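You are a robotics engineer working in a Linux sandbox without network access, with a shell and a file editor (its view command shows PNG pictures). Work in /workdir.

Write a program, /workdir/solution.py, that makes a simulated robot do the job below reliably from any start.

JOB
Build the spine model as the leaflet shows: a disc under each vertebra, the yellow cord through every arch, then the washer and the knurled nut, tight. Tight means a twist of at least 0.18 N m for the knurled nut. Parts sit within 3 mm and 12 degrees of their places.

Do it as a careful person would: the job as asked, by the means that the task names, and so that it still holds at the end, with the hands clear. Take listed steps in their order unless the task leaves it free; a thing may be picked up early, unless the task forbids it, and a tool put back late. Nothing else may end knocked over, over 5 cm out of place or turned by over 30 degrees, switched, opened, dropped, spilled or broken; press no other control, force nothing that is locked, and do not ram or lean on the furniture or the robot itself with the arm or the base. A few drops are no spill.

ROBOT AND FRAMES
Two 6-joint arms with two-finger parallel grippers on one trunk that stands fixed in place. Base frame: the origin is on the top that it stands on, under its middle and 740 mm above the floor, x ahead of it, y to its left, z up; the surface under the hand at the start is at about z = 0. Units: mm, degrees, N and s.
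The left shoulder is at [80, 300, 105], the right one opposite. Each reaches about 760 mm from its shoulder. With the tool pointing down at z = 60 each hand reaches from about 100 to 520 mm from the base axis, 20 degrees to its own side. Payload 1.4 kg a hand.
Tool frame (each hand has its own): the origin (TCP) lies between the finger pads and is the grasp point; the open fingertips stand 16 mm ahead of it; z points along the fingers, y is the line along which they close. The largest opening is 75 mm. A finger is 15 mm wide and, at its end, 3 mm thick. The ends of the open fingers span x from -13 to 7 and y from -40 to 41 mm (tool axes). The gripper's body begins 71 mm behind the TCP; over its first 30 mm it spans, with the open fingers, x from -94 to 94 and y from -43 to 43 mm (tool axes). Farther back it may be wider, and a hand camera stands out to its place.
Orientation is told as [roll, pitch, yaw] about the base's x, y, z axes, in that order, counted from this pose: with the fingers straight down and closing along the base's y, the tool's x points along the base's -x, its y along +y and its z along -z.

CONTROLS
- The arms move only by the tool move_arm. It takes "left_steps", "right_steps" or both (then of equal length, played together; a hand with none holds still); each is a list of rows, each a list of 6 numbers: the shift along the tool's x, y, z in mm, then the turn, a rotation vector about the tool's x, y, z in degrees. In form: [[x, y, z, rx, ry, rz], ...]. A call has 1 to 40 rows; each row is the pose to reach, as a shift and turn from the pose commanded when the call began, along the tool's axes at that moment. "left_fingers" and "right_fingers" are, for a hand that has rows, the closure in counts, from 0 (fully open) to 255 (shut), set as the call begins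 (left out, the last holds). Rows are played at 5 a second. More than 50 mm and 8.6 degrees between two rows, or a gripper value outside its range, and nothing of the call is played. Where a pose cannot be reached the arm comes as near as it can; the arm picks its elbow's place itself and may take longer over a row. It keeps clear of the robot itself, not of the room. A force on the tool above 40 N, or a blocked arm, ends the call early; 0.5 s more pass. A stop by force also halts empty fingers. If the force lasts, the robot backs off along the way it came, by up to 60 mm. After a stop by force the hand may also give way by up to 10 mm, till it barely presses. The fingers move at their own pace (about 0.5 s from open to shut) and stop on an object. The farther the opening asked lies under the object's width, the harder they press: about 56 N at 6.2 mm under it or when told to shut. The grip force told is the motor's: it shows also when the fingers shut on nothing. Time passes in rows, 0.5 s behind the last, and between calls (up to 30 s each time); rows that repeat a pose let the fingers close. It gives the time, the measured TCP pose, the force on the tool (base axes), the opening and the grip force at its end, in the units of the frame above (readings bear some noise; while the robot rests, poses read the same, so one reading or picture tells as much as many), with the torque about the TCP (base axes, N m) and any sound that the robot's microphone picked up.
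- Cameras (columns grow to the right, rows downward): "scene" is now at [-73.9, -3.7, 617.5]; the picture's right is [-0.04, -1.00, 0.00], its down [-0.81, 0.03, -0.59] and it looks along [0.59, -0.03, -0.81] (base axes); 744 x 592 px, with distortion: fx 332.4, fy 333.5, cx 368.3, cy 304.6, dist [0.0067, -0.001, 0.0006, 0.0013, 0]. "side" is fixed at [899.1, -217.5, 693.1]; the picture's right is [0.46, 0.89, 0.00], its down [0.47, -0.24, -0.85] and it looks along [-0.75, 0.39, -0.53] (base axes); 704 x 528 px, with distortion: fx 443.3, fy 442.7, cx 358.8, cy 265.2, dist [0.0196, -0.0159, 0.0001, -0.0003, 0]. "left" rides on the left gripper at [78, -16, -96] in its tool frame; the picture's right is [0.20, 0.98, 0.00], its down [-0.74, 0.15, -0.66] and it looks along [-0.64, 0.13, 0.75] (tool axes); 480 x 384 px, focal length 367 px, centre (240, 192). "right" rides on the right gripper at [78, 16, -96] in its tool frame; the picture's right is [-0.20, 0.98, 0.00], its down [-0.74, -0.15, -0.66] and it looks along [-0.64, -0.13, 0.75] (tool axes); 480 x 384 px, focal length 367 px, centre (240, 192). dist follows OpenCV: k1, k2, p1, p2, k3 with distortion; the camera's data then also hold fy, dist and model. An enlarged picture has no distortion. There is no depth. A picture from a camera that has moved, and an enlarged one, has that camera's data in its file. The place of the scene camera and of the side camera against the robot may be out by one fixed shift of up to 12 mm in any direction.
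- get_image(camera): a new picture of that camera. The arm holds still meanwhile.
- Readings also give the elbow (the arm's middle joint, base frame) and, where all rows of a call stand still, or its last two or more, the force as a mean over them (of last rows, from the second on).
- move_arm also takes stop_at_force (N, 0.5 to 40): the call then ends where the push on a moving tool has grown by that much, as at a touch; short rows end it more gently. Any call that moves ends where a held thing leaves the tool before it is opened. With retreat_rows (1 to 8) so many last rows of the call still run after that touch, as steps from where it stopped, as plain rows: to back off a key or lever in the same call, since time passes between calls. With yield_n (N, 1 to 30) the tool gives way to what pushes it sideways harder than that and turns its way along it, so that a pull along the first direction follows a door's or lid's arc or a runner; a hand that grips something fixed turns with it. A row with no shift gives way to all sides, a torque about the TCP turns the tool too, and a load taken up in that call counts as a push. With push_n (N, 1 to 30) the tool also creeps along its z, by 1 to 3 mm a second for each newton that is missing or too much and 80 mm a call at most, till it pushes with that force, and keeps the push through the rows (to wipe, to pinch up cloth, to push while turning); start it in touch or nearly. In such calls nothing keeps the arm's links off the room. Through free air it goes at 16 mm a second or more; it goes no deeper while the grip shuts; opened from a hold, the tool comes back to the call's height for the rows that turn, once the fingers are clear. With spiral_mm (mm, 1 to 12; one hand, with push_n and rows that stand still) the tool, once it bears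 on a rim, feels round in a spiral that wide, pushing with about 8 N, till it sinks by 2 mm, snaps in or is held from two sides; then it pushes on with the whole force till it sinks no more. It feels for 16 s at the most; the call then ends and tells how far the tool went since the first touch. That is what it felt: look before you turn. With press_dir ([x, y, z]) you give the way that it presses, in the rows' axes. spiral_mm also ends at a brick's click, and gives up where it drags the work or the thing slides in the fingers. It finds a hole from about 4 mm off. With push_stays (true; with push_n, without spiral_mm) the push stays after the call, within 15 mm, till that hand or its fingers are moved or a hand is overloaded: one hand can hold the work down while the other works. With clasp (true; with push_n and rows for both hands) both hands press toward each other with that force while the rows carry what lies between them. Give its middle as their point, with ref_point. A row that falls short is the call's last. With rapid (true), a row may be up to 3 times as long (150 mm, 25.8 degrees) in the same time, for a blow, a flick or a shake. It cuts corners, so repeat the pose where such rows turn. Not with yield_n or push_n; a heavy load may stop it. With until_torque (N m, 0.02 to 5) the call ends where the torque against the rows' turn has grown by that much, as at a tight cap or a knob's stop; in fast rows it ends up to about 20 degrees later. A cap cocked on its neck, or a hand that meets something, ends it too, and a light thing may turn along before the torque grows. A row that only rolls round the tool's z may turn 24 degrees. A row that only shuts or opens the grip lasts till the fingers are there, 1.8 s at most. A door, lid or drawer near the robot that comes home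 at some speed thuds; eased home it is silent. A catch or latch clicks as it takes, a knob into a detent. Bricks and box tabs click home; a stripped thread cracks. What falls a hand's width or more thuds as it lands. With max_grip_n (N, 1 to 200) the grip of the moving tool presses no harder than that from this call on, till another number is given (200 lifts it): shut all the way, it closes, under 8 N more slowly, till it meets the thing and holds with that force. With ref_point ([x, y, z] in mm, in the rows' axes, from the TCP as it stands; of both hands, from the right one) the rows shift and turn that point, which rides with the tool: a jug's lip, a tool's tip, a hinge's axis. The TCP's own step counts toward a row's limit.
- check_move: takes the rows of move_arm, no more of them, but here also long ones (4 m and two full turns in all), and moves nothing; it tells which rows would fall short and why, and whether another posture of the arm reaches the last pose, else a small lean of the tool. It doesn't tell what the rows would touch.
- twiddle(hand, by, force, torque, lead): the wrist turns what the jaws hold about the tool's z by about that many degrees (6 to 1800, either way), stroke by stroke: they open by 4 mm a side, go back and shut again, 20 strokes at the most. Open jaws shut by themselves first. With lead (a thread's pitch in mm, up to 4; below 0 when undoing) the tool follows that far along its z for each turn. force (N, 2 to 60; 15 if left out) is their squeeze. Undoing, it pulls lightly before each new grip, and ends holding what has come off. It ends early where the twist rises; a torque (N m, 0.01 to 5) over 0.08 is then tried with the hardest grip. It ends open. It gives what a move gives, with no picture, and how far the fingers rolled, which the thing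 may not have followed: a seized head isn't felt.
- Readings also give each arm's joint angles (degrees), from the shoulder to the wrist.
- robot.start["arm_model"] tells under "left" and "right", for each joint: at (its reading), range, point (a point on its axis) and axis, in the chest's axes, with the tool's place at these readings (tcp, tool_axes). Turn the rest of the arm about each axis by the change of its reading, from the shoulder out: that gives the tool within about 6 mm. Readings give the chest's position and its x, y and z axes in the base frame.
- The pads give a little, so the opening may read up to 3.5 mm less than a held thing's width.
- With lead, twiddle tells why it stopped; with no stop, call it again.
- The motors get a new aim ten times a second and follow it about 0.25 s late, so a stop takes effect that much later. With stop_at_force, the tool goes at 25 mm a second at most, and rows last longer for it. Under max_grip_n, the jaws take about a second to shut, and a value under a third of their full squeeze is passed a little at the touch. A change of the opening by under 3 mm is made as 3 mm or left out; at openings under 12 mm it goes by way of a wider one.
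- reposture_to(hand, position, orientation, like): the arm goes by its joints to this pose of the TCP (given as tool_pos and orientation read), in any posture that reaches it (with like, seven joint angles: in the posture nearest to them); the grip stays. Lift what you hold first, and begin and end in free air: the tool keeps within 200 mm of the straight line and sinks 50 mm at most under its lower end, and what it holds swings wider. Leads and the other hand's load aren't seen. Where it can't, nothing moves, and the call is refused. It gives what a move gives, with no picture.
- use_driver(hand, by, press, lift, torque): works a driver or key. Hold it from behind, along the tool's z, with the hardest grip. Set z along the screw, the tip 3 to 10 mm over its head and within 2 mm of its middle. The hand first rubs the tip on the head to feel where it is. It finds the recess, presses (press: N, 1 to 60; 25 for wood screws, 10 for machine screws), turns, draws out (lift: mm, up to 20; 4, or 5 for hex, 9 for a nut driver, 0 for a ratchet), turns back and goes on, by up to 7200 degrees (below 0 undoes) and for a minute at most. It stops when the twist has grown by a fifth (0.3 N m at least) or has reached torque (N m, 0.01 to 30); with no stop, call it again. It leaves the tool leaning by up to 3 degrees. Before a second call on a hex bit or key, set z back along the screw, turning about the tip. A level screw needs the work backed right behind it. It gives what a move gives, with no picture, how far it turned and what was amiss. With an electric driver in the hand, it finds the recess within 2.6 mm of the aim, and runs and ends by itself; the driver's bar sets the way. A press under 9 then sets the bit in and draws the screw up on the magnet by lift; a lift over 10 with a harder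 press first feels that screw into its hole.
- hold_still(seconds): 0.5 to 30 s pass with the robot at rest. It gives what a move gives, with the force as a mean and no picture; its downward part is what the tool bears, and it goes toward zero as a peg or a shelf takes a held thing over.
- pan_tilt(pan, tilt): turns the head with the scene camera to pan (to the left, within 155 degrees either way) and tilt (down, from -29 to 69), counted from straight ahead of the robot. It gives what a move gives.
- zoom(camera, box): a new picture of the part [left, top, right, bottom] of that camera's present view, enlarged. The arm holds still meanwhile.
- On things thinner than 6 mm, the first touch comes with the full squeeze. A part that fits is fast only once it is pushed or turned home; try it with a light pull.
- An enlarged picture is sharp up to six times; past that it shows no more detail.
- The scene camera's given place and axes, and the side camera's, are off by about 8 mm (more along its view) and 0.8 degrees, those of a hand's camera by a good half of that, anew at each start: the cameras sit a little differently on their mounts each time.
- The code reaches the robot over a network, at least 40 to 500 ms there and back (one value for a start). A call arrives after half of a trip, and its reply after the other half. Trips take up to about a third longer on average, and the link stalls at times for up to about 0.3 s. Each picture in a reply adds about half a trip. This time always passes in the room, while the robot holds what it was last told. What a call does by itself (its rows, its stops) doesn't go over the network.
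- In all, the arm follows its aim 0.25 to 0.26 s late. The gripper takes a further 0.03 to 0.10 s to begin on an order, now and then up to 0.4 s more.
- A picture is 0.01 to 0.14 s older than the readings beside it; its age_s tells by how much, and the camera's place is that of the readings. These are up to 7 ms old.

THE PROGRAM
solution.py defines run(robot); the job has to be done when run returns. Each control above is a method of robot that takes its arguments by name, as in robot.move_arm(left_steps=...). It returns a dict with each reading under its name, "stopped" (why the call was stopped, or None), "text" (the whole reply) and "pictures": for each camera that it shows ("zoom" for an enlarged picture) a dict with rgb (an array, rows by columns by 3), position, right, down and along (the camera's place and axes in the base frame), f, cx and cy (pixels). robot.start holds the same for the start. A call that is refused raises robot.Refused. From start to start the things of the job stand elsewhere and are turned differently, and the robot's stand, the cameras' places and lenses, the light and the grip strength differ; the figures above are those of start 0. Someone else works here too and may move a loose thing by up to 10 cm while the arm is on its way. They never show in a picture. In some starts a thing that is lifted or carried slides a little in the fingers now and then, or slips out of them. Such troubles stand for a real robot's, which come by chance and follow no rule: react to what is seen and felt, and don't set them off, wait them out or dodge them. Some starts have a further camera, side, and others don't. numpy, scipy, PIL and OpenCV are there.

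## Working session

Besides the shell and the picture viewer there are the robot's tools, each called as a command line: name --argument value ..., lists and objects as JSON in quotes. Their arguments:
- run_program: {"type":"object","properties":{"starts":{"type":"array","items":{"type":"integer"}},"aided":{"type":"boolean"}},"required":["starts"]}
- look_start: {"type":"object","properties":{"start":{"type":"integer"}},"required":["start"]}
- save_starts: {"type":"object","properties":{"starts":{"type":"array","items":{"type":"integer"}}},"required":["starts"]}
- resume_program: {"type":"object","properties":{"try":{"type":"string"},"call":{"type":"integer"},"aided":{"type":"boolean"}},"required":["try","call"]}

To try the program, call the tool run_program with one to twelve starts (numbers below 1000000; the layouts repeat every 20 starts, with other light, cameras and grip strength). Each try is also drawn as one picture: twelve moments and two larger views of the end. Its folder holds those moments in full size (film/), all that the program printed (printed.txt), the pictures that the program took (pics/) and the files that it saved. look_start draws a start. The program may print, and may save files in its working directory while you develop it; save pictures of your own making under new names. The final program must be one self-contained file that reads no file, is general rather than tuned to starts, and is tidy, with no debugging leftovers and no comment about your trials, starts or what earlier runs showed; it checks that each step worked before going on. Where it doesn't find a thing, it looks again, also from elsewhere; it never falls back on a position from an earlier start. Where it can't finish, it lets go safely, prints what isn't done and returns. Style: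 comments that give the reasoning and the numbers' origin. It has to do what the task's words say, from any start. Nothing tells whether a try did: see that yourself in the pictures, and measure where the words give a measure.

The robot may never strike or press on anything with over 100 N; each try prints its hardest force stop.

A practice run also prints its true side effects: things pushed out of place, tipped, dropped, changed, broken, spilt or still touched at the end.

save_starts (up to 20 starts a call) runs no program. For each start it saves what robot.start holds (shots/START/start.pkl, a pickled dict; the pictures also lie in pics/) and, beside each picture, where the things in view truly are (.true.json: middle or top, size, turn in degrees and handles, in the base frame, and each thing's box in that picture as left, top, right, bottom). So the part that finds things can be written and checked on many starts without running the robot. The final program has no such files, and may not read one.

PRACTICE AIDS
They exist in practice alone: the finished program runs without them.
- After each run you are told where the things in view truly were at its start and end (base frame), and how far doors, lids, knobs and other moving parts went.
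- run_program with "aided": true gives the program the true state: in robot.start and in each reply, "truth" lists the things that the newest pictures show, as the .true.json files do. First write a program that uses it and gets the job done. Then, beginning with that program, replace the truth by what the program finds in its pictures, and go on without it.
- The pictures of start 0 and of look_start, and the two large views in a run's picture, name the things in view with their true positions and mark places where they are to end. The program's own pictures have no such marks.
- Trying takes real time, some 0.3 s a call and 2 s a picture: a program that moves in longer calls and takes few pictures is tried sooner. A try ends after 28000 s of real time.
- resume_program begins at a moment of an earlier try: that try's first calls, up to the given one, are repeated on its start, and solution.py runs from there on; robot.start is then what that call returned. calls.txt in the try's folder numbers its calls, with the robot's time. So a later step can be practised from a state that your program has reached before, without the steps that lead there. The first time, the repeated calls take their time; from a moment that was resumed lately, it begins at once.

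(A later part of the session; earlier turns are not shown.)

```bash
cd /workdir && cat src/50_vision.py
```

```text
# ------------------------------------------------------------------ seeing

def picture_pose(picture):
    pose = rigid(picture['position'])
    pose[:3, :3] = Rotation.from_matrix(np.c_[picture['right'], picture['down'], picture['along']]).as_matrix()
    return pose


class Camera:
    """The scene camera or, with an arm, a hand's camera."""

    def __init__(self, link, name, arm=None):
        self.link, self.name, self.arm = link, name, arm
        picture = link.robot.start['pictures'][name]
        self.size = np.array(picture['rgb'].shape[1::-1])
        self.f, self.middle = picture['f'], np.array([picture['cx'], picture['cy']])
        self.given = self.carried(picture)
        self.mount = np.zeros(6)        # error of the given place, in the camera's own axes

    def carried(self, picture):
        """The picture's given pose against what carries the camera."""
        carrier = self.arm.fk(self.arm.read) if self.arm else np.eye(4)
        return np.linalg.inv(carrier) @ picture_pose(picture)

    @property
    def local(self):
        return self.given @ rigid(self.mount[:3], self.mount[3:])

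    @property
    def pose(self):
        return self.arm.pose @ self.local if self.arm else self.local

    def look(self, point=None, half=None):
        """A whole picture, or one enlarged to show this many mm round a point."""
        if point is None:
            return View(self, self.link.call('get_image', camera=self.name)['pictures'][self.name])
        seen = apply(np.linalg.inv(self.pose), point)
        # Enlarging more than six times shows nothing new.
        share = np.clip(2 * half * self.f * np.linalg.norm(seen) / seen[2] ** 2 / self.size[1], 1 / 6, 1)
        low = np.clip(self.middle + self.f * seen[:2] / seen[2] - share * self.size / 2, 0, (1 - share) * self.size)
        box = [int(v) for v in (*low, *(low + share * self.size))]
        return View(self, self.link.call('zoom', camera=self.name, box=box)['pictures']['zoom'])


class View:
    """A picture. Its pose is worked out anew each time, so it follows the calibration."""

    def __init__(self, camera, picture):
        self.camera, self.rgb, self.f = camera, np.asarray(picture['rgb'], np.uint8), picture['f']
        self.middle = np.array([picture['cx'], picture['cy']]) - 0.5    # given for pixel corners
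        self.given = camera.carried(picture)
        self.angles = camera.arm.q - camera.arm.offset if camera.arm else None

    @property
    def local(self):
        return self.given @ rigid(self.camera.mount[:3], self.camera.mount[3:])

    @property
    def pose(self):
        arm = self.camera.arm
        return arm.fk(self.angles + arm.offset) @ self.local if arm else self.local

    def pixels(self, points):
        seen = apply(np.linalg.inv(self.pose), points)
        return self.middle + self.f * seen[..., :2] / np.maximum(seen[..., 2:], 1)

    def border(self, points):
        """How many pixels inside the picture the points lie."""
        at = self.pixels(points)
        return np.minimum(at, np.array(self.rgb.shape[1::-1]) - 1 - at).min(axis=-1)

    def colours(self, points):
        """The picture resampled at a grid of points."""
        at = self.pixels(points).astype(np.float32)
        stride = np.median(np.linalg.norm(np.diff(at, axis=1), axis=2))
        rgb = cv2.GaussianBlur(self.rgb, (0, 0), min(stride, 20) / 2.5) if stride > 1.3 else self.rgb
        return cv2.remap(rgb, at[..., 0], at[..., 1], cv2.INTER_CUBIC, borderMode=cv2.BORDER_REPLICATE)


def on_level(eye, through, z):
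    """Where the ray from the eye through a point reaches height z."""
    return eye + (through - eye) * (z - eye[2]) / (through[2] - eye[2])


class Patch:
    """An upright cut-out of a view round a point, measured in mm at that point's distance.

    Outlines are matched against the direction of its edges, whose strength is capped,
    so neither the light nor the background's contrast matters much.
    """

    def __init__(self, view, centre, half, scale, tone, screens=None):
        self.view, self.centre, self.scale = view, np.asarray(centre, float), scale
        self.eye = view.pose[:3, 3]
        self.depth = np.linalg.norm(self.centre - self.eye)
        along = unit(self.centre - self.eye)
        right = unit(np.cross(along, UP))
        self.axes = np.array([right, np.cross(along, right), along])
        self.half = int(half * scale)
        ticks = np.arange(-self.half, self.half + 1) / scale
        points = self.point(np.stack(np.meshgrid(ticks, ticks), axis=-1))
        self.rgb = view.colours(points)
        self.shown = (view.border(points) > 2).astype(np.uint8)
        if screens is not None:
            for spot, radius, depth in zip(*self.circles(*screens)):
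                if 10 < depth < self.depth and np.abs(spot).max() < half + radius + 5:
                    cv2.circle(self.shown, tuple(int(v) for v in spot * scale + self.half),
                               int((radius + 1.5 * self.depth / depth) * scale), 0, -1)
        smooth = cv2.GaussianBlur(np.log(self.rgb.astype(np.float32) + 12), (0, 0), 1.0)
        gx, gy = (cv2.Scharr(smooth, -1, k, 1 - k) / 32 for k in (1, 0))
        strength = np.sqrt((gx * gx + gy * gy).mean(axis=2)) + 1e-6
        grain = max(0.008, 3 * np.percentile(strength, 25))
        # Two layers hold an edge's direction without its sign, two the rise of the thing's own tone.
        plain = np.dstack([(gx * gx - gy * gy).mean(axis=2), 2 * (gx * gy).mean(axis=2)])
        rise = np.dstack([gx @ tone, gy @ tone])
        self.toned = np.any(tone)
        self.field = np.dstack([plain / (strength * (strength + grain))[..., None],
                                rise / (np.linalg.norm(rise, axis=2, keepdims=True) + 2 * grain)])
        self.field = (self.field * self.shown[..., None]).astype(np.float32)

    def point(self, shift):
        return self.centre + shift @ self.axes[:2]

    def flat(self, points):
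        seen = (points - self.eye) @ self.axes.T
        return seen[..., :2] * self.depth / np.maximum(seen[..., 2:], 1)

    def circles(self, centres, radii):
        depth = (centres - self.eye) @ self.axes[2]
        return self.flat(centres), radii * self.depth / np.maximum(depth, 1), depth

    def at(self, image, spots):
        index = np.clip(np.round(spots * self.scale).astype(int) + self.half, 0, 2 * self.half)
        return image[index[:, 1], index[:, 0]]

    def scores(self, outline, reach):
        """The outline's fit, 1 at best, for every shift up to reach (across, down) in mm.

        An outline has a row for each sample: x, y, outward normal, weight, and 1 if the
        thing's tone falls outward there.
        """
        half = self.half - np.round(np.broadcast_to(reach, 2) * self.scale).astype(int)
        spots = outline[:, :2] * self.scale + half
        keep = ((spots >= 0) & (spots < 2 * half)).all(axis=1)
        spots, (nx, ny, weight, edge) = spots[keep], outline[keep, 2:].T
        signed = 0.5 * edge * self.toned
        values = np.c_[(1 - signed) * (nx * nx - ny * ny), (1 - signed) * 2 * nx * ny, -signed * nx, -signed * ny]
        template = np.zeros((2 * half[1] + 1, 2 * half[0] + 1, 4), np.float32)
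        for corner in ((0, 0), (0, 1), (1, 0), (1, 1)):
            cell = spots.astype(int) + corner
            share = (1 - np.abs(spots - cell)).prod(axis=1) * weight / outline[:, 4].sum()
            np.add.at(template, (cell[:, 1], cell[:, 0]), values * share[:, None])
        return cv2.matchTemplate(self.field, template, cv2.TM_CCORR)

    def match(self, outline, reach):
        """The best fit and the shift that gives it."""
        scores = self.scores(outline, reach)
        row, column = np.unravel_index(np.argmax(scores), scores.shape)
        top = np.array([summit(scores[row], column), summit(scores[:, column], row)])
        return scores[row, column], (top - (np.array(scores.shape[::-1]) - 1) / 2) / self.scale

    def share_shown(self, outline, shift):
        return np.average(self.at(self.shown, outline[:, :2] + shift), weights=outline[:, 4])


def summit(values, index):
    """The top of the parabola through a maximum and its neighbours."""
    if not 0 < index < len(values) - 1:
        return float(index)
    before, top, after = values[index - 1:index + 2]
    return index + 0.5 * (before - after) / min(before - 2 * top + after, -1e-9)


def samples(polygon, weight=1.0, edge=1.0):
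    """Outline rows along a closed convex polygon, about one to the mm."""
    sides = np.roll(polygon, -1, axis=0) - polygon
    along = np.r_[0, np.cumsum(np.linalg.norm(sides, axis=1))]
    count = int(along[-1]) + 8
    at = (np.arange(count) + 0.5) * along[-1] / count
    k = np.searchsorted(along, at) - 1
    spots = polygon[k] + unit(sides[k]) * (at - along[k])[:, None]
    normals = unit(sides[k])[:, ::-1] * [1, -1]
    normals *= np.sign(((spots - polygon.mean(axis=0)) * normals).sum())
    return np.c_[spots, normals, np.full(count, weight * along[-1] / count), np.full(count, edge)]


CIRCLE = level(np.arange(0, 360, 7.5))


def silhouette(clouds):
    """The outline of the union of the convex hulls of some flat point clouds."""
    hulls = [cv2.convexHull(cloud.astype(np.float32))[:, 0].astype(float) for cloud in clouds]
    outline = np.vstack([samples(hull) for hull in hulls])
    low = outline[:, :2].min(axis=0) - 2
    filled = np.zeros(((outline[:, :2].max(axis=0) + 2 - low) * 4).astype(int)[::-1], np.uint8)
    for hull in hulls:
        cv2.fillConvexPoly(filled, np.round((hull - low) * 4).astype(np.int32), 1)
    outside = np.round((outline[:, :2] + 0.5 * outline[:, 2:4] - low) * 4).astype(int)
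    return outline[filled[outside[:, 1], outside[:, 0]] == 0]


def rod_clouds(patch, shape, pose):
    ends = [patch.circles(apply(pose, end.reshape(-1, 3)), shape.radii) for end in (shape.starts, shape.ends)]
    return list(np.hstack([spots[:, None] + radii[:, None, None] * CIRCLE[::2, :2] for spots, radii, _ in ends]))


def part_outline(patch, kind, pose):
    """A part's silhouette, the near rim of its top and the rim of its hole."""
    def ring(half_axes, z):
        return patch.flat(apply(pose, CIRCLE * [*half_axes, 0] + z * UP))

    clouds = [np.vstack([ring(kind.half_axes - inset, z) for inset, z in rings]) for rings in kind.pieces]
    outline = [silhouette(clouds + rod_clouds(patch, kind.shape, pose))]
    if -patch.axes[2] @ pose[:3, 2] > 0.15:
        rim = samples(ring(kind.half_axes - kind.pieces[-1][-1][0], kind.height), 0.5 if kind.hue is None else 0.2, 0)
        outline += [rim[rim[:, 2:4] @ (patch.axes[:2] @ pose[:3, 2]) < 0],
                    samples(ring([kind.hole] * 2, kind.height), 3.0, kind is DISC) * [1, 1, -1, -1, 1, 1]]
    return np.vstack(outline)


class Sighting:
    """A part's match in one view, sought up to reach mm from where it is expected."""

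    def __init__(self, view, part, reach, scale, screens=None):
        self.kind, self.reach = part.kind, reach
        shape = part.kind.shape
        extent = np.linalg.norm(np.maximum(-shape.low, shape.high) * [1, 0, 1]) + 6
        self.patch = Patch(view, part.top, extent + reach, scale, part.kind.tone, screens)
        self.fit(part.pose)

    def fit(self, pose):
        """Match the part as it is turned in this pose."""
        part = Part(self.kind, pose).with_top(self.patch.centre)
        self.outline = part_outline(self.patch, self.kind, part.pose)
        score, self.shift = self.patch.match(self.outline, self.reach)
        self.shown = self.patch.share_shown(self.outline, self.shift)
        self.score = score / max(self.shown, 0.5)
        self.part = part.with_top(self.patch.point(self.shift))
        return score

    def at_height(self, z):
        """The part slid along the line of sight until its top is at height z."""
        return self.part.with_top(on_level(self.patch.eye, self.part.top, z))

    def colour(self, radius, percentile=50):
        """Hue, saturation and value on a circle round the hole."""
        spots = self.patch.flat(apply(self.part.pose, CIRCLE * radius + self.kind.height * UP))
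        shown = self.patch.at(self.patch.shown, spots) > 0
        rgb = np.percentile(self.patch.at(self.patch.rgb, spots[shown] if shown.any() else spots), percentile, axis=0)
        return cv2.cvtColor(np.uint8([[rgb]]), cv2.COLOR_RGB2HSV)[0, 0].astype(float)

    def convinces(self, least=0.5):
        """Whether the outline fits and the top has the right colour."""
        hue, saturation, value = self.colour(9)
        if self.kind.hue is not None:
            nearest = min(VERTEBRAE, key=lambda kind: abs(wrap(2 * (kind.hue - hue))))
            return self.score > least and saturation > 80 and nearest is self.kind
        dark = value < 0.52 * self.colour(self.kind.radius + 6, 80)[2]
        return self.score > least and (dark if self.kind is NUT else not dark and saturation < 80)


def orient(sightings, axes, steps):
    """Turn a part about these axes, by ever finer steps, while its sightings fit it better."""
    def total(pose):
        return np.mean([sighting.fit(pose) for sighting in sightings])

    best = sightings[0].part.pose
    score = total(best)
    for step in steps:
        for _ in range(4):
            poses = [rigid(turn=way * step * np.array(axis)) @ best for axis in axes for way in (-1, 1)]
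            scores = [total(pose) for pose in poses]
            if max(scores) <= score:
                break
            best, score = poses[np.argmax(scores)], max(scores)
    return total(best)


def find_yaw(sighting):
    poses = [rigid(turn=yaw * UP) for yaw in range(0, 360, 12)]
    sighting.fit(max(poses, key=sighting.fit))


def find_attitude(sightings, may_lean):
    """Refine a lying part's turn; it counts as leaning only if that fits clearly better."""
    yaw = [UP] if sightings[0].kind in VERTEBRAE else []
    first = sightings[0].part
    for sighting in sightings:
        sighting.fit(rigid(turn=first.yaw * UP))
    flat_score = orient(sightings, yaw, (6, 3, 1.5) if yaw else ())
    best = sightings[0].part.pose
    if may_lean:
        leaning = [first.pose] + [rigid(turn=22 * axis) @ best for axis in level(np.arange(0, 360, 45))]
        sightings[0].fit(max(leaning, key=lambda pose: sum(sighting.fit(pose) for sighting in sightings)))
        score = orient(sightings, yaw + [(1, 0, 0), (0, 1, 0)], (8, 4, 2))
        if score > flat_score + 0.04 and sightings[0].part.slope > 9:
            best = sightings[0].part.pose
    for sighting in sightings:
        sighting.fit(best)


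class Plan:
    """Several views joined into one that looks straight down."""

    pose = rigid((-1e3, 0, 1e6))

    def __init__(self, views):
        self.views = views

    def border(self, points):
        return np.max([view.border(points) for view in self.views], axis=0)

    def colours(self, points):
        best = np.argmax([view.border(points) for view in self.views], axis=0)
        return np.choose(best[..., None], [view.colours(points) for view in self.views])

    def view_of(self, point):
        return max(self.views, key=lambda view: view.border(point))


def find_plate(plan, near, half_sides, corner, tone, yaws, reach, scale):
    """Fit and pose of a level rectangle with round corners."""
    patch = Patch(plan, near, np.hypot(*half_sides) + reach + 4, scale, np.float32(tone))
    rim = CIRCLE * corner + np.sign(CIRCLE + 1e-6) * [half_sides[0] - corner, half_sides[1] - corner, 0]
    fits = [(*patch.match(silhouette([patch.flat(apply(rigid(near, yaw * UP), rim))]), reach), yaw) for yaw in yaws]
    score, shift, yaw = max(fits, key=lambda fit: fit[0])
    return score, rigid(patch.point(shift), yaw * UP)


def find_cord_tip(view, stand, reach, scale, screens=None):
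    """Patch, fit and shift of the cord's last 20 mm."""
    patch = Patch(view, apply(stand, CORD.ends[0]), reach + 18, scale, hue_tone(25), screens)
    outline = silhouette(rod_clouds(patch, CORD, stand))
    outline = outline[outline[:, 1] < 15]
    outline[outline[:, 1] < 0, 4] *= 2          # only the round end tells the height
    score, shift = patch.match(outline, reach)
    show('cord', patch, outline, shift, score)
    return patch, score, shift


def candidates(plan, kind, mat):
    """The likeliest places of a part's top, from its hole and its colour or rim."""
    patch = Patch(plan, apply(mat, [70, 30, kind.height]), 410, 1.0, kind.tone)
    outline = [samples(kind.hole * CIRCLE[:, :2], 3.0, kind is DISC) * [1, 1, -1, -1, 1, 1]]
    if kind.hue is None:
        outline.append(samples((kind.radius - 0.5) * CIRCLE[:, :2]))
    scores = patch.scores(np.vstack(outline), 385)
    if kind.hue is not None:
        hue, saturation, _ = cv2.split(cv2.cvtColor(patch.rgb, cv2.COLOR_RGB2HSV))
        alike = np.clip(1.5 - np.abs(wrap(2.0 * hue - 2 * kind.hue)) / 16, 0, 1) * (saturation > 90)
        scores = scores + cv2.blur(alike, (25, 25))[25:-25, 25:-25] - 0.7
    rows, columns = np.nonzero((scores == ndimage.maximum_filter(scores, 31)) & (scores > 0.12))
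    places = patch.point(np.c_[columns, rows] - 385.0)[np.argsort(-scores[rows, columns])]
    # The leaflet, which stands 178 mm behind the mat's middle, shows look-alikes of every part.
    on_mat = apply(np.linalg.inv(mat), places)
    return places[(on_mat[:, 0] < 178) | (np.abs(on_mat[:, 1]) > 205 + 0.25 * (on_mat[:, 0] - 178))]


def inside_mat(mat, point):
    """How far inside the mat's edge a point lies."""
    return (MAT_HALF - np.abs(apply(np.linalg.inv(mat), point)[..., :2])).min(axis=-1)


def resting(sighting, mat):
    """The sighted part at the height at which it can rest: on the mat, or down on the table."""
    part = sighting.part
    balls = part.kind.shape.balls()
    above_lowest = part.top[2] - (apply(part.pose, balls[:, :3])[:, 2] - balls[:, 3]).min()
    high = sighting.at_height(MAT_TOP + above_lowest)
    return high if inside_mat(mat, high.place) > (-4 if part.slope < 5 else 25) else sighting.at_height(above_lowest)


def find_rod(view, stand, low, high, reach, scale, screens=None):
    """Patch, fit and sideways shift of the rod between two heights."""
    patch = Patch(view, apply(stand, (low + high) / 2 * UP), max((high - low) / 2, reach + 5), scale,
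                  np.zeros(3, np.float32), screens)
    outline = silhouette(rod_clouds(patch, Shape(rods=[(low * UP, high * UP, ROD_RADIUS)]), stand))
    outline = outline[np.abs(outline[:, 3]) < 0.1]
    score, shift = patch.match(outline, (reach, 0))
    show('rod', patch, outline, shift, score)
    return patch, score, shift


def find_fingertip(view, arm, side):
    """Patch, fit and shift of one fingertip of the hand that carries the camera."""
    inner = side * arm.width / 2
    patch = Patch(view, apply(arm.pose, [FINGER_EDGE, inner, 16]), 30, 3.0, NUT.tone)
    corners = [(x, inner + side * y, z) for z, flare, thick in FINGER[:6] for x in (flare, FINGER_EDGE) for y in (0, thick)]
    outline = silhouette([patch.flat(apply(arm.pose, corners))])
    outline = outline[np.linalg.norm(outline[:, :2], axis=1) < 14]
    score, shift = patch.match(outline, 14)
    show('tip', patch, outline, shift, score)
    return patch, score, shift


def stand_balls(stand):
    """Centres and radii of balls along rod and cord, which hide what lies behind them."""
    balls = [(spot, shape.radii[0]) for shape in (ROD, CORD) for spot in np.linspace(shape.starts[0], shape.ends[0], 45)]
    return apply(stand, [spot for spot, _ in balls]), np.array([radius for _, radius in balls])
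```

```bash
cd /workdir && cat src/60_calibration.py src/70_bench.py
```

```text
# ------------------------------------------------------------- calibration

class Landmark:
    """A point whose place the calibration may change by about doubt (x, y, z)."""

    def __init__(self, place, doubt):
        self.first, self.doubt, self.change = place, np.array(doubt, float), np.zeros(3)

    @property
    def place(self):
        return self.first + self.change


class Calibration:
    """Fits joint offsets, camera mounts and landmarks so that all lines of sight agree."""

    def __init__(self, cameras):
        self.cameras, self.sights, self.fingertips = cameras, [], []

    @staticmethod
    def across(patch, shift):
        """Two directions square to the line of sight, in the camera's axes."""
        ray = unit(patch.point(shift) - patch.eye)
        right = unit(np.cross(ray, UP))
        return np.array([right, np.cross(ray, right)]) @ patch.view.pose[:3, :3]

    def note(self, patch, shift, landmark, ways=2):
        """The patch's centre, which is fixed to the landmark, was seen shifted by this much."""
        self.sights.append((patch.view, self.across(patch, shift)[:ways], landmark, patch.centre - landmark.place))

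    def note_fingertip(self, patch, shift):
        spot = apply(np.linalg.inv(patch.view.camera.arm.pose), patch.centre)
        self.fingertips.append((patch.view, self.across(patch, shift), spot))

    def solve(self):
        # The doubts of joints and mounts are those of the robot's description.
        unknowns = [(camera.arm.offset, np.full(6, 2.5)) for camera in self.cameras if camera.arm]
        unknowns += [(camera.mount, np.array([5, 5, 7, .4, .4, .4]) * (1 if camera.arm else 2)) for camera in self.cameras]
        unknowns += [(mark.change, mark.doubt) for mark in dict.fromkeys(sight[2] for sight in self.sights)]
        views = list(dict.fromkeys(sight[0] for sight in self.sights))
        cuts = np.cumsum([len(doubt) for _, doubt in unknowns])[:-1]

        def misses(x):
            for (value, doubt), share in zip(unknowns, np.split(x, cuts)):
                value[:] = share * doubt
            poses = {view: view.pose for view in views}
            seen = [(across, poses[view], mark.place + extra) for view, across, mark, extra in self.sights]
            seen += [(across, view.local, spot) for view, across, spot in self.fingertips]
            # Play in the joints lets a line of sight stray by about 2 mrad; a false match counts little.
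            angles = np.concatenate([across @ unit((point - pose[:3, 3]) @ pose[:3, :3])
                                     for across, pose, point in seen]) / 0.002
            self.stray = np.median(np.abs(angles)) * 2
            return np.r_[angles / (1 + (angles / 3) ** 2) ** 0.3, x]

        start = np.concatenate([value / doubt for value, doubt in unknowns])
        misses(least_squares(misses, start, method='lm', ftol=1e-4, max_nfev=15 * len(start)).x)


# --------------------------------------------------------------- the bench

POST = Shape(rods=[((0, 0, 0), (0, 0, 50), 55), ((0, 0, 50), (-60, 0, 600), 40)])
# In the mat's frame: the leaflet leans back behind it, equipment stands right of it, a cloth lies left.
LEAFLET, LEAFLET_POSE = Shape(boxes=[[(0, -210, -80), (150, 210, 310)]]), rigid((168, 0, -MAT_TOP), (0, 20, 0))
NEIGHBOURS = Shape(boxes=[[(-160, -700, -10), (420, -292, 100)], [(40, 340, -10), (380, 620, 60)]])


class Bench:
    """What is known of the table, and the looking and travelling that keeps it known."""

    def __init__(self, robot):
        self.link = Link(robot)
        self.arms = [Arm(self.link, name) for name in ('left', 'right')]
        self.scene = Camera(self.link, 'scene')
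        self.eyes = {arm: Camera(self.link, arm.name, arm) for arm in self.arms}
        self.mat = self.stand = None
        self.loose, self.stack = [], []

    def other(self, arm):
        return self.arms[arm is self.arms[0]]

    def things(self, arm, but=()):
        """All that this arm has to keep clear of, but for some parts or shapes."""
        things = [(POST, np.eye(4)), (LEAFLET, self.mat @ LEAFLET_POSE), (NEIGHBOURS, self.mat)]
        things += [(shape, self.stand) for shape in (ROD, CORD, PEDESTAL) if shape not in but]
        things += [(part.kind.shape, part.pose) for part in self.loose + self.stack if part not in but]
        other = self.other(arm)
        return things if other in but else things + [as_obstacle(other, other.q)]

    def screens(self, with_stand=True):
        """Balls that stand for what may hide a part from a camera."""
        balls = [(centres[0], radii) for centres, radii in (arm_balls(arm, arm.q[None]) for arm in self.arms)]
        balls += [stand_balls(self.stand)] * with_stand
        return np.vstack([centres for centres, _ in balls]), np.concatenate([radii for _, radii in balls])

    def rest(self, arm):
        """A posture swung outward and high, clear of the mat and of the scene camera's view of it."""
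        azimuth = 55 * arm.side
        return arm.ik(hand_pose(arm.points[0] * [1, 1, 0] + 230 * level(azimuth) + 260 * UP, 45, azimuth))[0]

    def go(self, arm, posture, margin=14.0):
        """Travel to a posture; the other arm makes way if need be."""
        other = self.other(arm)
        if clearance(arm, posture[None], [as_obstacle(other, other.q)], load=arm.load, floor=-99)[0] < margin:
            other.follow(find_way(other, self.rest(other), self.things(other), margin))
        if np.abs(posture - arm.q).max() > 0.5:
            arm.follow(find_way(arm, posture, self.things(arm), margin), 120 if arm.load else 170)

    def vantages(self, arm, point, wishes, margin=20.0, but=()):
        """Those postures that are free and from which the hand's camera sees a point.

        A wish is (distance, tilt, azimuth, dip); dip is the angle by which the point is to
        appear under the fingertips.
        """
        eye = self.eyes[arm].local[:3, 3]
        poses = []
        for distance, tilt, azimuth, dip in wishes:
            ray = apply(rigid(turn=(0, dip, 0)), unit([FINGER_EDGE, 0, 16] - eye))
            poses.append(hand_pose(point, tilt, azimuth) @ rigid(-eye - distance * ray))
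        postures, room = arm.ik(np.array(poses))
        postures = postures[room > 4]
        if len(postures):
            postures = postures[clearance(arm, postures, self.things(arm, but), load=arm.load) >= margin]
        return postures

    def get_ready(self):
        """Raise and swing out both arms, then find the mat and the stand."""
        for arm in self.arms:
            arm.slide(hand_pose(arm.pose[:3, 3] + [-20, 0, 70], 25, 0))
            arm.follow([self.rest(arm)])
        plan = self.overview()
        score, self.mat = find_plate(plan, (330, 10, MAT_TOP), MAT_HALF, 12, (-2, 1, 1), range(-25, 26), 130, 0.4)
        # The base's dark front wall lengthens it in the picture, so it is sought at half its height.
        fit, base = find_plate(plan, apply(self.mat, BASE_TOP / 2 * UP), (BASE_HALF + 1, BASE_HALF + 1), 20,
                               NUT.tone, range(-45, 45, 3), 200, 0.6)
        log('mat', score, self.mat[:3, 3], bearing(self.mat[:3, 0]), 'base', fit, base[:3, 3])
        view = self.scene.look(base[:3, 3] + 200 * UP, 90)
        ways = [base @ rigid(turn=yaw * UP) @ rigid((-BASE_BEHIND, 0, -BASE_TOP / 2)) for yaw in (0, 90, 180, 270)]
        fits = [find_cord_tip(view, stand, 10, 1.5)[1] for stand in ways]
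        log('cord', np.array(fits))
        if min(score, fit, max(fits)) < 0.25:
            raise Trouble('the mat with the stand on it is not to be seen')
        self.stand = ways[np.argmax(fits)]
        return plan, view

    def overview(self):
        """Six enlargements by the scene camera that cover all that the arms can reach ahead."""
        return Plan([self.scene.look([x, y, MAT_TOP], 150) for x in (250, 520) for y in (-240, 20, 280)])

    def survey(self, plan):
        """Look in a plan for the parts that are neither stacked nor known; gives the new sightings."""
        found = {}
        for kind in VERTEBRAE + [DISC, NUT, WASHER]:
            placed = self.loose + self.stack + [arm.load[0] for arm in self.arms if arm.load]
            missing = ORDER.count(kind) - sum(part.kind is kind for part in placed)
            taken = np.array([part.place for part in self.loose] + [self.stand[:3, 3]])
            tops = candidates(plan, kind, self.mat) if missing else []
            tops = [top for top in tops if np.linalg.norm((taken - top)[:, :2], axis=1).min() > 26]
            sightings = []
            for top in tops[:missing + 3]:
                sighting = Sighting(plan.view_of(top), Part(kind, np.eye(4)).with_top(top), 8, 1.2, self.screens())
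                if kind in VERTEBRAE:
                    find_yaw(sighting)
                if sighting.convinces(0.15):
                    find_attitude([sighting], sighting.score < 0.55 or inside_mat(self.mat, top) < 25)
                show(kind.name + ('+' if sighting.convinces() else '-'), sighting)
                sightings += [sighting] * bool(sighting.convinces())
                if sum(sighting.score > 0.62 for sighting in sightings) == missing:
                    break
            for sighting in sorted(sightings, key=lambda s: -s.score)[:missing]:
                self.loose.append(resting(sighting, self.mat))
                found[self.loose[-1]] = sighting
                log('found', kind.name, sighting.score, self.loose[-1].place, self.loose[-1].yaw, self.loose[-1].slope)
        return found

    def calibrate(self, sightings, cord_view):
        """Look at the parts and the stand from many postures, and fit arms and cameras to that."""
        fit = Calibration([self.scene, *self.eyes.values()])
        marks = {part: Landmark(part.top, (15, 15, 0.3 if inside_mat(self.mat, part.place) > 25 else 6))
                 for part in sightings}
        cord = Landmark(apply(self.stand, CORD.ends[0]), (15, 15, 1.0))
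        rod = Landmark(self.stand[:3, 3].copy(), (15, 15, 1.0))
        for part, sighting in sightings.items():
            fit.sights.append((sighting.patch.view, fit.across(sighting.patch, sighting.shift), marks[part], 0))
        from_scene, mat_seen = list(fit.sights), np.linalg.inv(self.scene.pose) @ self.mat

        def measure(view, screens, reach, scale):
            screens = apply(view.pose, screens[0]), screens[1]
            for part, mark in marks.items():
                if view.camera.arm and view.border(mark.place) > 8:
                    sighting = Sighting(view, part.with_top(mark.place), reach, scale, screens)
                    if sighting.shown > 0.75 and sighting.convinces():
                        fit.note(sighting.patch, sighting.shift, mark)
            if view.border(cord.place) > 8:
                stand = moved(self.stand, cord.place - apply(self.stand, CORD.ends[0]))
                patch, score, shift = find_cord_tip(view, stand, reach, scale * 1.5, screens)
                if score > 0.55:
                    fit.note(patch, shift, cord)

        views = [(cord_view, (np.zeros((0, 3)), np.zeros(0)))]
        measure(*views[0], 10, 1.0)
        for arm in self.arms:
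            for count, (point, wishes) in enumerate(self.calibration_looks(arm)):
                # Until a few looks are in, the hand may be 25 mm from where it is thought to be.
                margin = 35 if count < 3 else 22
                postures = self.vantages(arm, point, wishes, margin)
                if not len(postures):
                    log('no vantage', count)
                    continue
                self.go(arm, postures[0], margin)
                view = self.eyes[arm].look()
                if not any(tip[0].camera.arm is arm for tip in fit.fingertips):
                    self.measure_fingertips(arm, fit)
                centres, radii = arm_balls(arm, arm.q[None])
                views.append((view, (apply(np.linalg.inv(view.pose), centres[0]), radii)))
                measure(*views[-1], 45 if count < 2 else 20, 0.8)
                fit.solve()
                log('cal', count, arm.pose[:3, 3], len(fit.sights), fit.stray, arm.offset, self.eyes[arm].mount)
            self.go(arm, self.rest(arm))
        # With all roughly right, every picture is measured anew and finely, now the rod too.
        fit.sights = from_scene
        rod.change[:2] = cord.change[:2]
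        for view, screens in views:
            measure(view, screens, 5, 1.6)
            for low in (SEAT + 10, ROD_TOP - 70):
                if view.camera.arm and view.border(rod.place + np.outer([low, low + 50], UP)).min() > 10:
                    patch, score, shift = find_rod(view, rigid(rod.place), low, low + 50, 6, 2.5,
                                                   (apply(view.pose, screens[0]), screens[1]))
                    if score > 0.55:
                        fit.note(patch, shift, rod, ways=1)
        fit.solve()
        log('cal', len(fit.sights), fit.stray, *[(a.offset, self.eyes[a].mount) for a in self.arms], self.scene.mount)
        log('rod', rod.place, 'cord', cord.place - rod.place, bearing(cord.place - rod.place))
        self.fit = fit
        if fit.stray > 4 or min(sum(sight[0].camera.arm is arm for sight in fit.sights) for arm in self.arms) < 12:
            raise Trouble('the arms could not be calibrated')
        self.stand = rigid([*rod.place[:2], MAT_TOP], bearing(cord.place - rod.place) * UP)
        mat = self.scene.pose @ mat_seen
        self.mat = rigid(on_level(self.scene.pose[:3, 3], mat[:3, 3], MAT_TOP), bearing(mat[:3, 0]) * UP)
        for part, mark in marks.items():
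            part.pose = part.with_top(mark.place).pose

    def calibration_looks(self, arm):
        """Points and wishes for looks that spread over the postures which the job needs."""
        foot = self.stand[:3, 3]
        ahead = bearing(foot - arm.points[0])
        near = apply(self.mat, [0, 140 * arm.side, 0])
        looks = [(foot + 100 * UP, 310, 30, ahead + swing * arm.side) for swing in (0, -25, 35)]
        looks += [(near, 260, tilt, azimuth * arm.side) for tilt, azimuth in ((5, 10), (0, -100), (30, -30), (42, -50))]
        looks += [(foot + 190 * UP, 215, 45, ahead + swing * arm.side) for swing in (-35, 0, 35)]
        return [(point, [(distance + more, tilt + lean, azimuth, dip) for dip in (0, 10, 18)
                         for more in (0, 30, -25) for lean in (0, 8)]) for point, distance, tilt, azimuth in looks]

    def measure_fingertips(self, arm, fit):
        """The fingertips, seen at two openings, tie the camera to the fingers."""
        for width in (22, 75):
            arm.open_to(width)
            for side in (-1, 1):
                view = self.eyes[arm].look(apply(arm.pose, [4, side * width / 2, 10]), 22)
                patch, score, shift = find_fingertip(view, arm, side)
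                if score > 0.4:
                    fit.note_fingertip(patch, shift)
        fit.solve()
```

```bash
cd /workdir && cat dev.py harness.py show.py x1.py x2.py mont.py; ls runs; ls runs/011_start3; grep -v trim runs/011_start3/out.txt | cut -c1-220
```

```text
"""offline helpers: import the modules in src as one namespace"""
import glob,pickle,json,numpy as np
np.set_printoptions(precision=2,suppress=True,linewidth=200)
for _f in sorted(glob.glob('/workdir/src/*.py')): exec(compile(open(_f).read(),_f,'exec'),globals())
class Fake:
    class Refused(Exception): pass
    def __init__(s,n): s.start=pickle.load(open(f'/workdir/shots/{n}/start.pkl','rb'))
def truth(n):
    T={}
    for f in sorted(glob.glob(f'/workdir/shots/{n}/pics/*.true.json')):
        for t in json.load(open(f))['things']:
            if 'centre' in t: T[(t['name'],tuple(t['centre']))]=t
    return list(T.values())
import pickle as _pickle, os
from mont import mont
_state={'n':0,'clock':0,'shown':'/tmp/shown.pkl'}
exec(open('/workdir/show.py').read())
def log(*a): print('[%d]'%_state['n'],*['%.2f'%b if isinstance(b,(float,np.floating)) else b for b in a])
def stream(f):
    out=[]
    with open(f,'rb') as h:
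        while True:
            try: out.append(pickle.load(h))
            except Exception: return out
def decode(r):
    r=dict(r); r['pictures']={k:{**p,'rgb':cv2.imdecode(p['rgb'],1)} for k,p in r['pictures'].items()}; return r
class End(BaseException): pass
class Replay:
    class Refused(Exception): pass
    def __init__(s,run):
        s.calls=stream(f'/workdir/runs/{run}/replay.pkl'); s.start=decode(s.calls[0][2]); s.i=0; _state['n']=0
    def __getattr__(s,name):
        def f(**kw):
            s.i+=1
            if s.i>=len(s.calls) or s.calls[s.i][0]!=name: raise End(s.i,name)
            if 'refused' in s.calls[s.i][2]: raise s.Refused(s.calls[s.i][2]['refused'])
            _state['n']+=1; return decode(s.calls[s.i][2])
        return f
def fresh():
    if os.path.exists('/tmp/shown.pkl'): os.remove('/tmp/shown.pkl')
def sheet(f='/tmp/shown.pkl',sel=lambda n,t:True,cols=6,w=300,most=30):
    L=[cv2.imdecode(i,1) for n,t,i in stream(f) if sel(n,t)]; print(len(L),'shown'); mont(L[:most],'/tmp/a.png',cols,w)
def true_parts(n):
    out=[]
    for t in truth(n%20):
        k=next((k for k in ORDER if k.name in t['name']),None)
        if k is None: continue
        c=np.array(t['centre'],float)
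        if k in VERTEBRAE: c-=26.5*level(t['yaw']+90)
        out.append((k,c,wrap(t['yaw']+90),t['tilt']))
    return out
def miss(n,part):
    m=(part.place+part.top)/2
    k,c,yaw,tilt=min((t for t in true_parts(n) if t[0] is part.kind),key=lambda t:np.linalg.norm(t[1]-m))
    return m-c,(wrap(part.yaw-yaw) if k in VERTEBRAE else 0),tilt

# ---- dev harness
import pickle as _pickle, time as _time, traceback as _tb
np.set_printoptions(precision=2, suppress=True, linewidth=220)
_out = open('out.txt', 'w')
_state = {'n': 0, 'clock': 0}
def log(*a):
    _out.write('[%d %.0fs] ' % (_state['n'], _state['clock']) + ' '.join('%.2f' % b if isinstance(b, (float, np.floating)) else str(b) for b in a) + '\n'); _out.flush()
class _Proxy:
    def __init__(s, robot):
        s.robot = robot; s.start = robot.start; s.Refused = robot.Refused
        s.file = open('replay.pkl', 'wb'); s.keep('start', {}, robot.start)
    def keep(s, name, kw, r):
        r = dict(r)
        r['pictures'] = {k: {**p, 'rgb': cv2.imencode('.jpg', p['rgb'], [cv2.IMWRITE_JPEG_QUALITY, 97, cv2.IMWRITE_JPEG_SAMPLING_FACTOR, cv2.IMWRITE_JPEG_SAMPLING_FACTOR_444])[1]} for k, p in (r.get('pictures') or {}).items()}
        _pickle.dump((name, kw, r), s.file); s.file.flush()
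    def __getattr__(s, name):
        def f(**kw):
            try: r = getattr(s.robot, name)(**kw)
            except s.robot.Refused as e:
                s.keep(name, kw, {'refused': str(e)}); raise
            _state['n'] += 1; _state['clock'] = r.get('clock', _state['clock']); s.keep(name, kw, r); return r
        return f
_run = run
def run(robot):
    t = _time.process_time()
    try: _run(_Proxy(robot))
    except Exception: log(_tb.format_exc()); print('CRASH')
    log('cpu', _time.process_time() - t)

_shown=[]
def show(tag, patch, outline=None, shift=(0, 0), score=0):
    if isinstance(patch, Sighting): patch, outline, shift, score = patch.patch, patch.outline, patch.shift, patch.score
    k = 300 / patch.rgb.shape[0]
    im = patch.rgb[:, :, ::-1].copy(); im[patch.shown == 0, 2] //= 2
    im = cv2.resize(im, (300, 300), interpolation=cv2.INTER_CUBIC if k > 1 else cv2.INTER_AREA)
    if outline is not None:
        for p in (((outline[::2, :2] + shift) * patch.scale + patch.half + .5) * k).astype(int):
            if 0 <= p.min() and p.max() < 300: im[p[1], p[0]] = (0, 255, 255) if im[p[1], p[0]].mean() < 150 else (0, 0, 255)
    cv2.putText(im, '%d %s %.2f (%.1f %.1f)' % (_state['n'], tag, score, *shift), (2, 12), 0, .42, (255, 0, 255), 1)
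    with open(_state.get('shown', 'shown.pkl'), 'ab') as f: _pickle.dump((_state['n'], tag, cv2.imencode('.jpg', im, [cv2.IMWRITE_JPEG_QUALITY, 92])[1]), f)
def run(robot):
    link=Link(robot); arms=[Arm(link,n) for n in ('left','right')]; scene=Camera(link,'scene'); cams=[Camera(link,a.name,a) for a in arms]
    for a in arms:
        a.slide(hand_pose(a.pose[:3,3]+[-20,0,70],25,0))
        goal=hand_pose(a.points[0]*[1,1,0]+230*level(a.side*55)+[0,0,260],45,a.side*55)
        a.follow([a.ik(goal)[0]]); log(a.q,a.pose[:3,3]-goal[:3,3],a.bias)
        a.measure_lag(); log('lag',a.lag/.9)
    for x,half in ((250,150),(520,150)):
        for y in (-240,20,280): scene.look([x,y,20],half)
    scene.look([320,20,130],170)
def run(robot):
    global b
    b=Bench(robot); plan,view=b.get_ready(); b.calibrate(b.survey(plan),view)
import sys,cv2,numpy as np
def mont(files,out,cols=2,w=None,label=True):
    ims=[cv2.imread(f) if isinstance(f,str) else f for f in files]
    if w is None: w=max(i.shape[1] for i in ims)
    ims=[cv2.resize(i,(w,int(i.shape[0]*w/i.shape[1])),interpolation=cv2.INTER_AREA if w<i.shape[1] else cv2.INTER_CUBIC) for i in ims]
    if label:
        for i,f in zip(ims,files):
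            if isinstance(f,str): cv2.putText(i,f.split('/')[-1][:-4],(3,13),0,0.45,(0,255,255),1)
    h=max(i.shape[0] for i in ims)
    rows=(len(ims)+cols-1)//cols
    M=np.zeros((rows*h,cols*w,3),np.uint8)
    for k,i in enumerate(ims): M[k//cols*h:k//cols*h+i.shape[0],k%cols*w:k%cols*w+w]=i
    cv2.imwrite(out,M)
if __name__=='__main__':
    mont(sys.argv[4:],sys.argv[1],int(sys.argv[2]),int(sys.argv[3]))
002_start0
003_start3
004_start3
005_start3
006_start3
007_start3
007_start6
008_start3
009_start3
010_start0
010_start10
010_start12
010_start13
010_start14
010_start2
010_start4
010_start7
011_start3
calls.txt
film
film.png
out.txt
pics
printed.txt
replay.pkl
shown.pkl
solution.py
[12 14s] mat 0.58 [315.51  18.17   9.98] 8.00 base 0.57 [305.21  11.62  15.97]
[13 14s] cord [0.73 0.29 0.45 0.18]
[13 14s] found purple vertebra 0.67 [ 412.55 -196.29   10.  ] 18.00 0.00
[13 14s] found blue vertebra 0.75 [330.74 144.52  10.  ] -3.00 0.00
[13 14s] found green vertebra 0.72 [ 240.01 -142.62   10.  ] 12.00 0.00
[13 14s] found orange vertebra 0.78 [192.45 216.27  10.  ] -1.50 0.00
[13 14s] found red vertebra 0.75 [ 349.19 -108.25   10.  ] 1.50 0.00
[13 14s] found disc 0.92 [ 236.83 -239.67   10.  ] 0.00 0.00
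[13 14s] found disc 0.92 [316.88 245.07  10.  ] 0.00 0.00
[13 14s] found disc 0.91 [ 328.06 -224.83   10.  ] 0.00 0.00
[13 14s] found disc 0.91 [271.3  115.23  10.  ] 0.00 0.00
[13 14s] found disc 0.88 [442.67 176.19  10.  ] 0.00 0.00
[13 14s] found nut 0.84 [442.53 -37.17  10.  ] 0.00 0.00
[13 14s] found washer 0.77 [423.36 104.73  10.  ] 0.00 0.00
[21 37s] cal 0 [179.25 123.44 211.67] 19 0.26 [-2.11  0.47 -0.62  2.05 -1.78 -1.88] [ 9.7   0.02 -3.93  0.14 -0.09 -0.1 ]
[23 41s] cal 1 [239.08 158.91 209.89] 25 0.98 [-2.47 -1.96  0.9   2.2  -2.39 -2.36] [ 9.6  -0.51 -3.71  0.01 -0.06  0.03]
[25 45s] cal 2 [186.02  24.99 239.49] 33 0.67 [-1.5  -1.1   0.03  2.66 -2.26 -1.09] [ 8.57 -0.47 -4.07  0.09  0.33  0.37]
[27 49s] cal 3 [235.24 134.03 125.83] 38 0.89 [-1.5  -0.63 -0.55  2.78 -2.4  -0.84] [ 9.01  0.13 -2.42  0.12  0.23 -0.2 ]
[29 54s] cal 4 [301.53 212.36 132.16] 42 1.11 [-1.66 -0.19 -1.23  3.17 -2.29 -1.54] [ 8.88  0.85 -3.22  0.16  0.27 -0.56]
[31 58s] cal 5 [241.36 180.29 150.88] 45 1.23 [-1.67 -0.33 -0.97  3.01 -2.28 -1.7 ] [ 8.71  0.89 -3.45  0.13  0.35 -0.61]
[31 58s] no vantage 6
[33 62s] cal 7 [284.58  89.01 235.43] 48 1.15 [-1.67  0.44 -1.55  3.24 -2.17 -1.7 ] [ 8.51  0.63 -3.88 -0.03  0.43 -0.63]
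[35 65s] cal 8 [238.64  68.43 235.84] 49 1.03 [-1.7   0.33 -1.36  3.15 -2.21 -1.7 ] [ 8.51  0.56 -4.09 -0.07  0.42 -0.63]
[37 68s] cal 9 [215.76  26.78 236.32] 50 1.01 [-1.69  0.34 -1.38  3.16 -2.2  -1.7 ] [ 8.5   0.57 -4.06 -0.07  0.42 -0.63]
[46 82s] cal 0 [178.38 -98.97 215.66] 57 1.03 [ 1.65 -0.2  -0.89  1.36 -0.28 -3.42] [ 1.68 -1.3  -2.12 -0.01  0.2  -0.76]
[48 86s] cal 1 [ 242.67 -132.66  212.26] 64 0.97 [ 0.3   1.2  -2.48  2.1  -1.42 -4.58] [ 1.49 -1.23 -2.36  0.    0.29 -0.77]
[48 86s] no vantage 2
[50 91s] cal 3 [273.63 -97.52 127.28] 68 1.28 [-0.43  0.72 -2.04  2.15 -1.51 -4.87] [-0.33 -1.21 -1.84 -0.04  1.02 -0.46]
[52 96s] cal 4 [ 330.12 -176.05  132.1 ] 72 1.24 [-0.08  0.89 -2.72  2.75 -1.44 -4.57] [ 0.69 -0.63 -1.23  0.19  0.56 -0.35]
[54 101s] cal 5 [ 232.58 -162.03   82.08] 76 1.32 [-0.23 -0.32 -0.77  1.58 -1.45 -4.99] [ 0.53 -0.79 -1.69 -0.07  0.56  0.2 ]
[56 105s] cal 6 [ 265.07 -177.25  136.85] 81 1.26 [-0.34 -0.2  -0.94  1.64 -1.54 -5.07] [ 0.49 -0.83 -1.15 -0.04  0.58  0.15]
[58 108s] cal 7 [280.16 -71.27 236.29] 83 1.24 [-0.33 -0.25 -0.95  1.67 -1.54 -5.05] [ 0.49 -0.64 -1.13  0.03  0.57  0.17]
[60 111s] cal 8 [234.72 -46.92 238.25] 84 1.35 [-0.19  0.23 -1.28  1.77 -1.5  -4.93] [ 0.75 -1.05 -1.16 -0.15  0.48  0.11]
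[62 115s] cal 9 [213.29  -5.45 237.06] 84 1.35 [-0.18  0.24 -1.29  1.77 -1.5  -4.93] [ 0.76 -1.06 -1.16 -0.15  0.48  0.11]
[63 120s] cal 103 1.37 (array([-0.91,  1.92, -2.71,  4.08, -2.08, -1.2 ]), array([ 8.41, -0.15, -2.68, -0.4 ,  0.49, -0.52])) (array([ 0.18,  0.72, -1.61,  1.83, -1.45, -4.5 ]), array([ 1.11, -1.64, -0.75, -0.32,  0.38, 
[63 120s] rod [280.35   3.93   9.96] cord [ 30.29   3.25 211.4 ] 6.12
[63 120s] cpu 25.51
```

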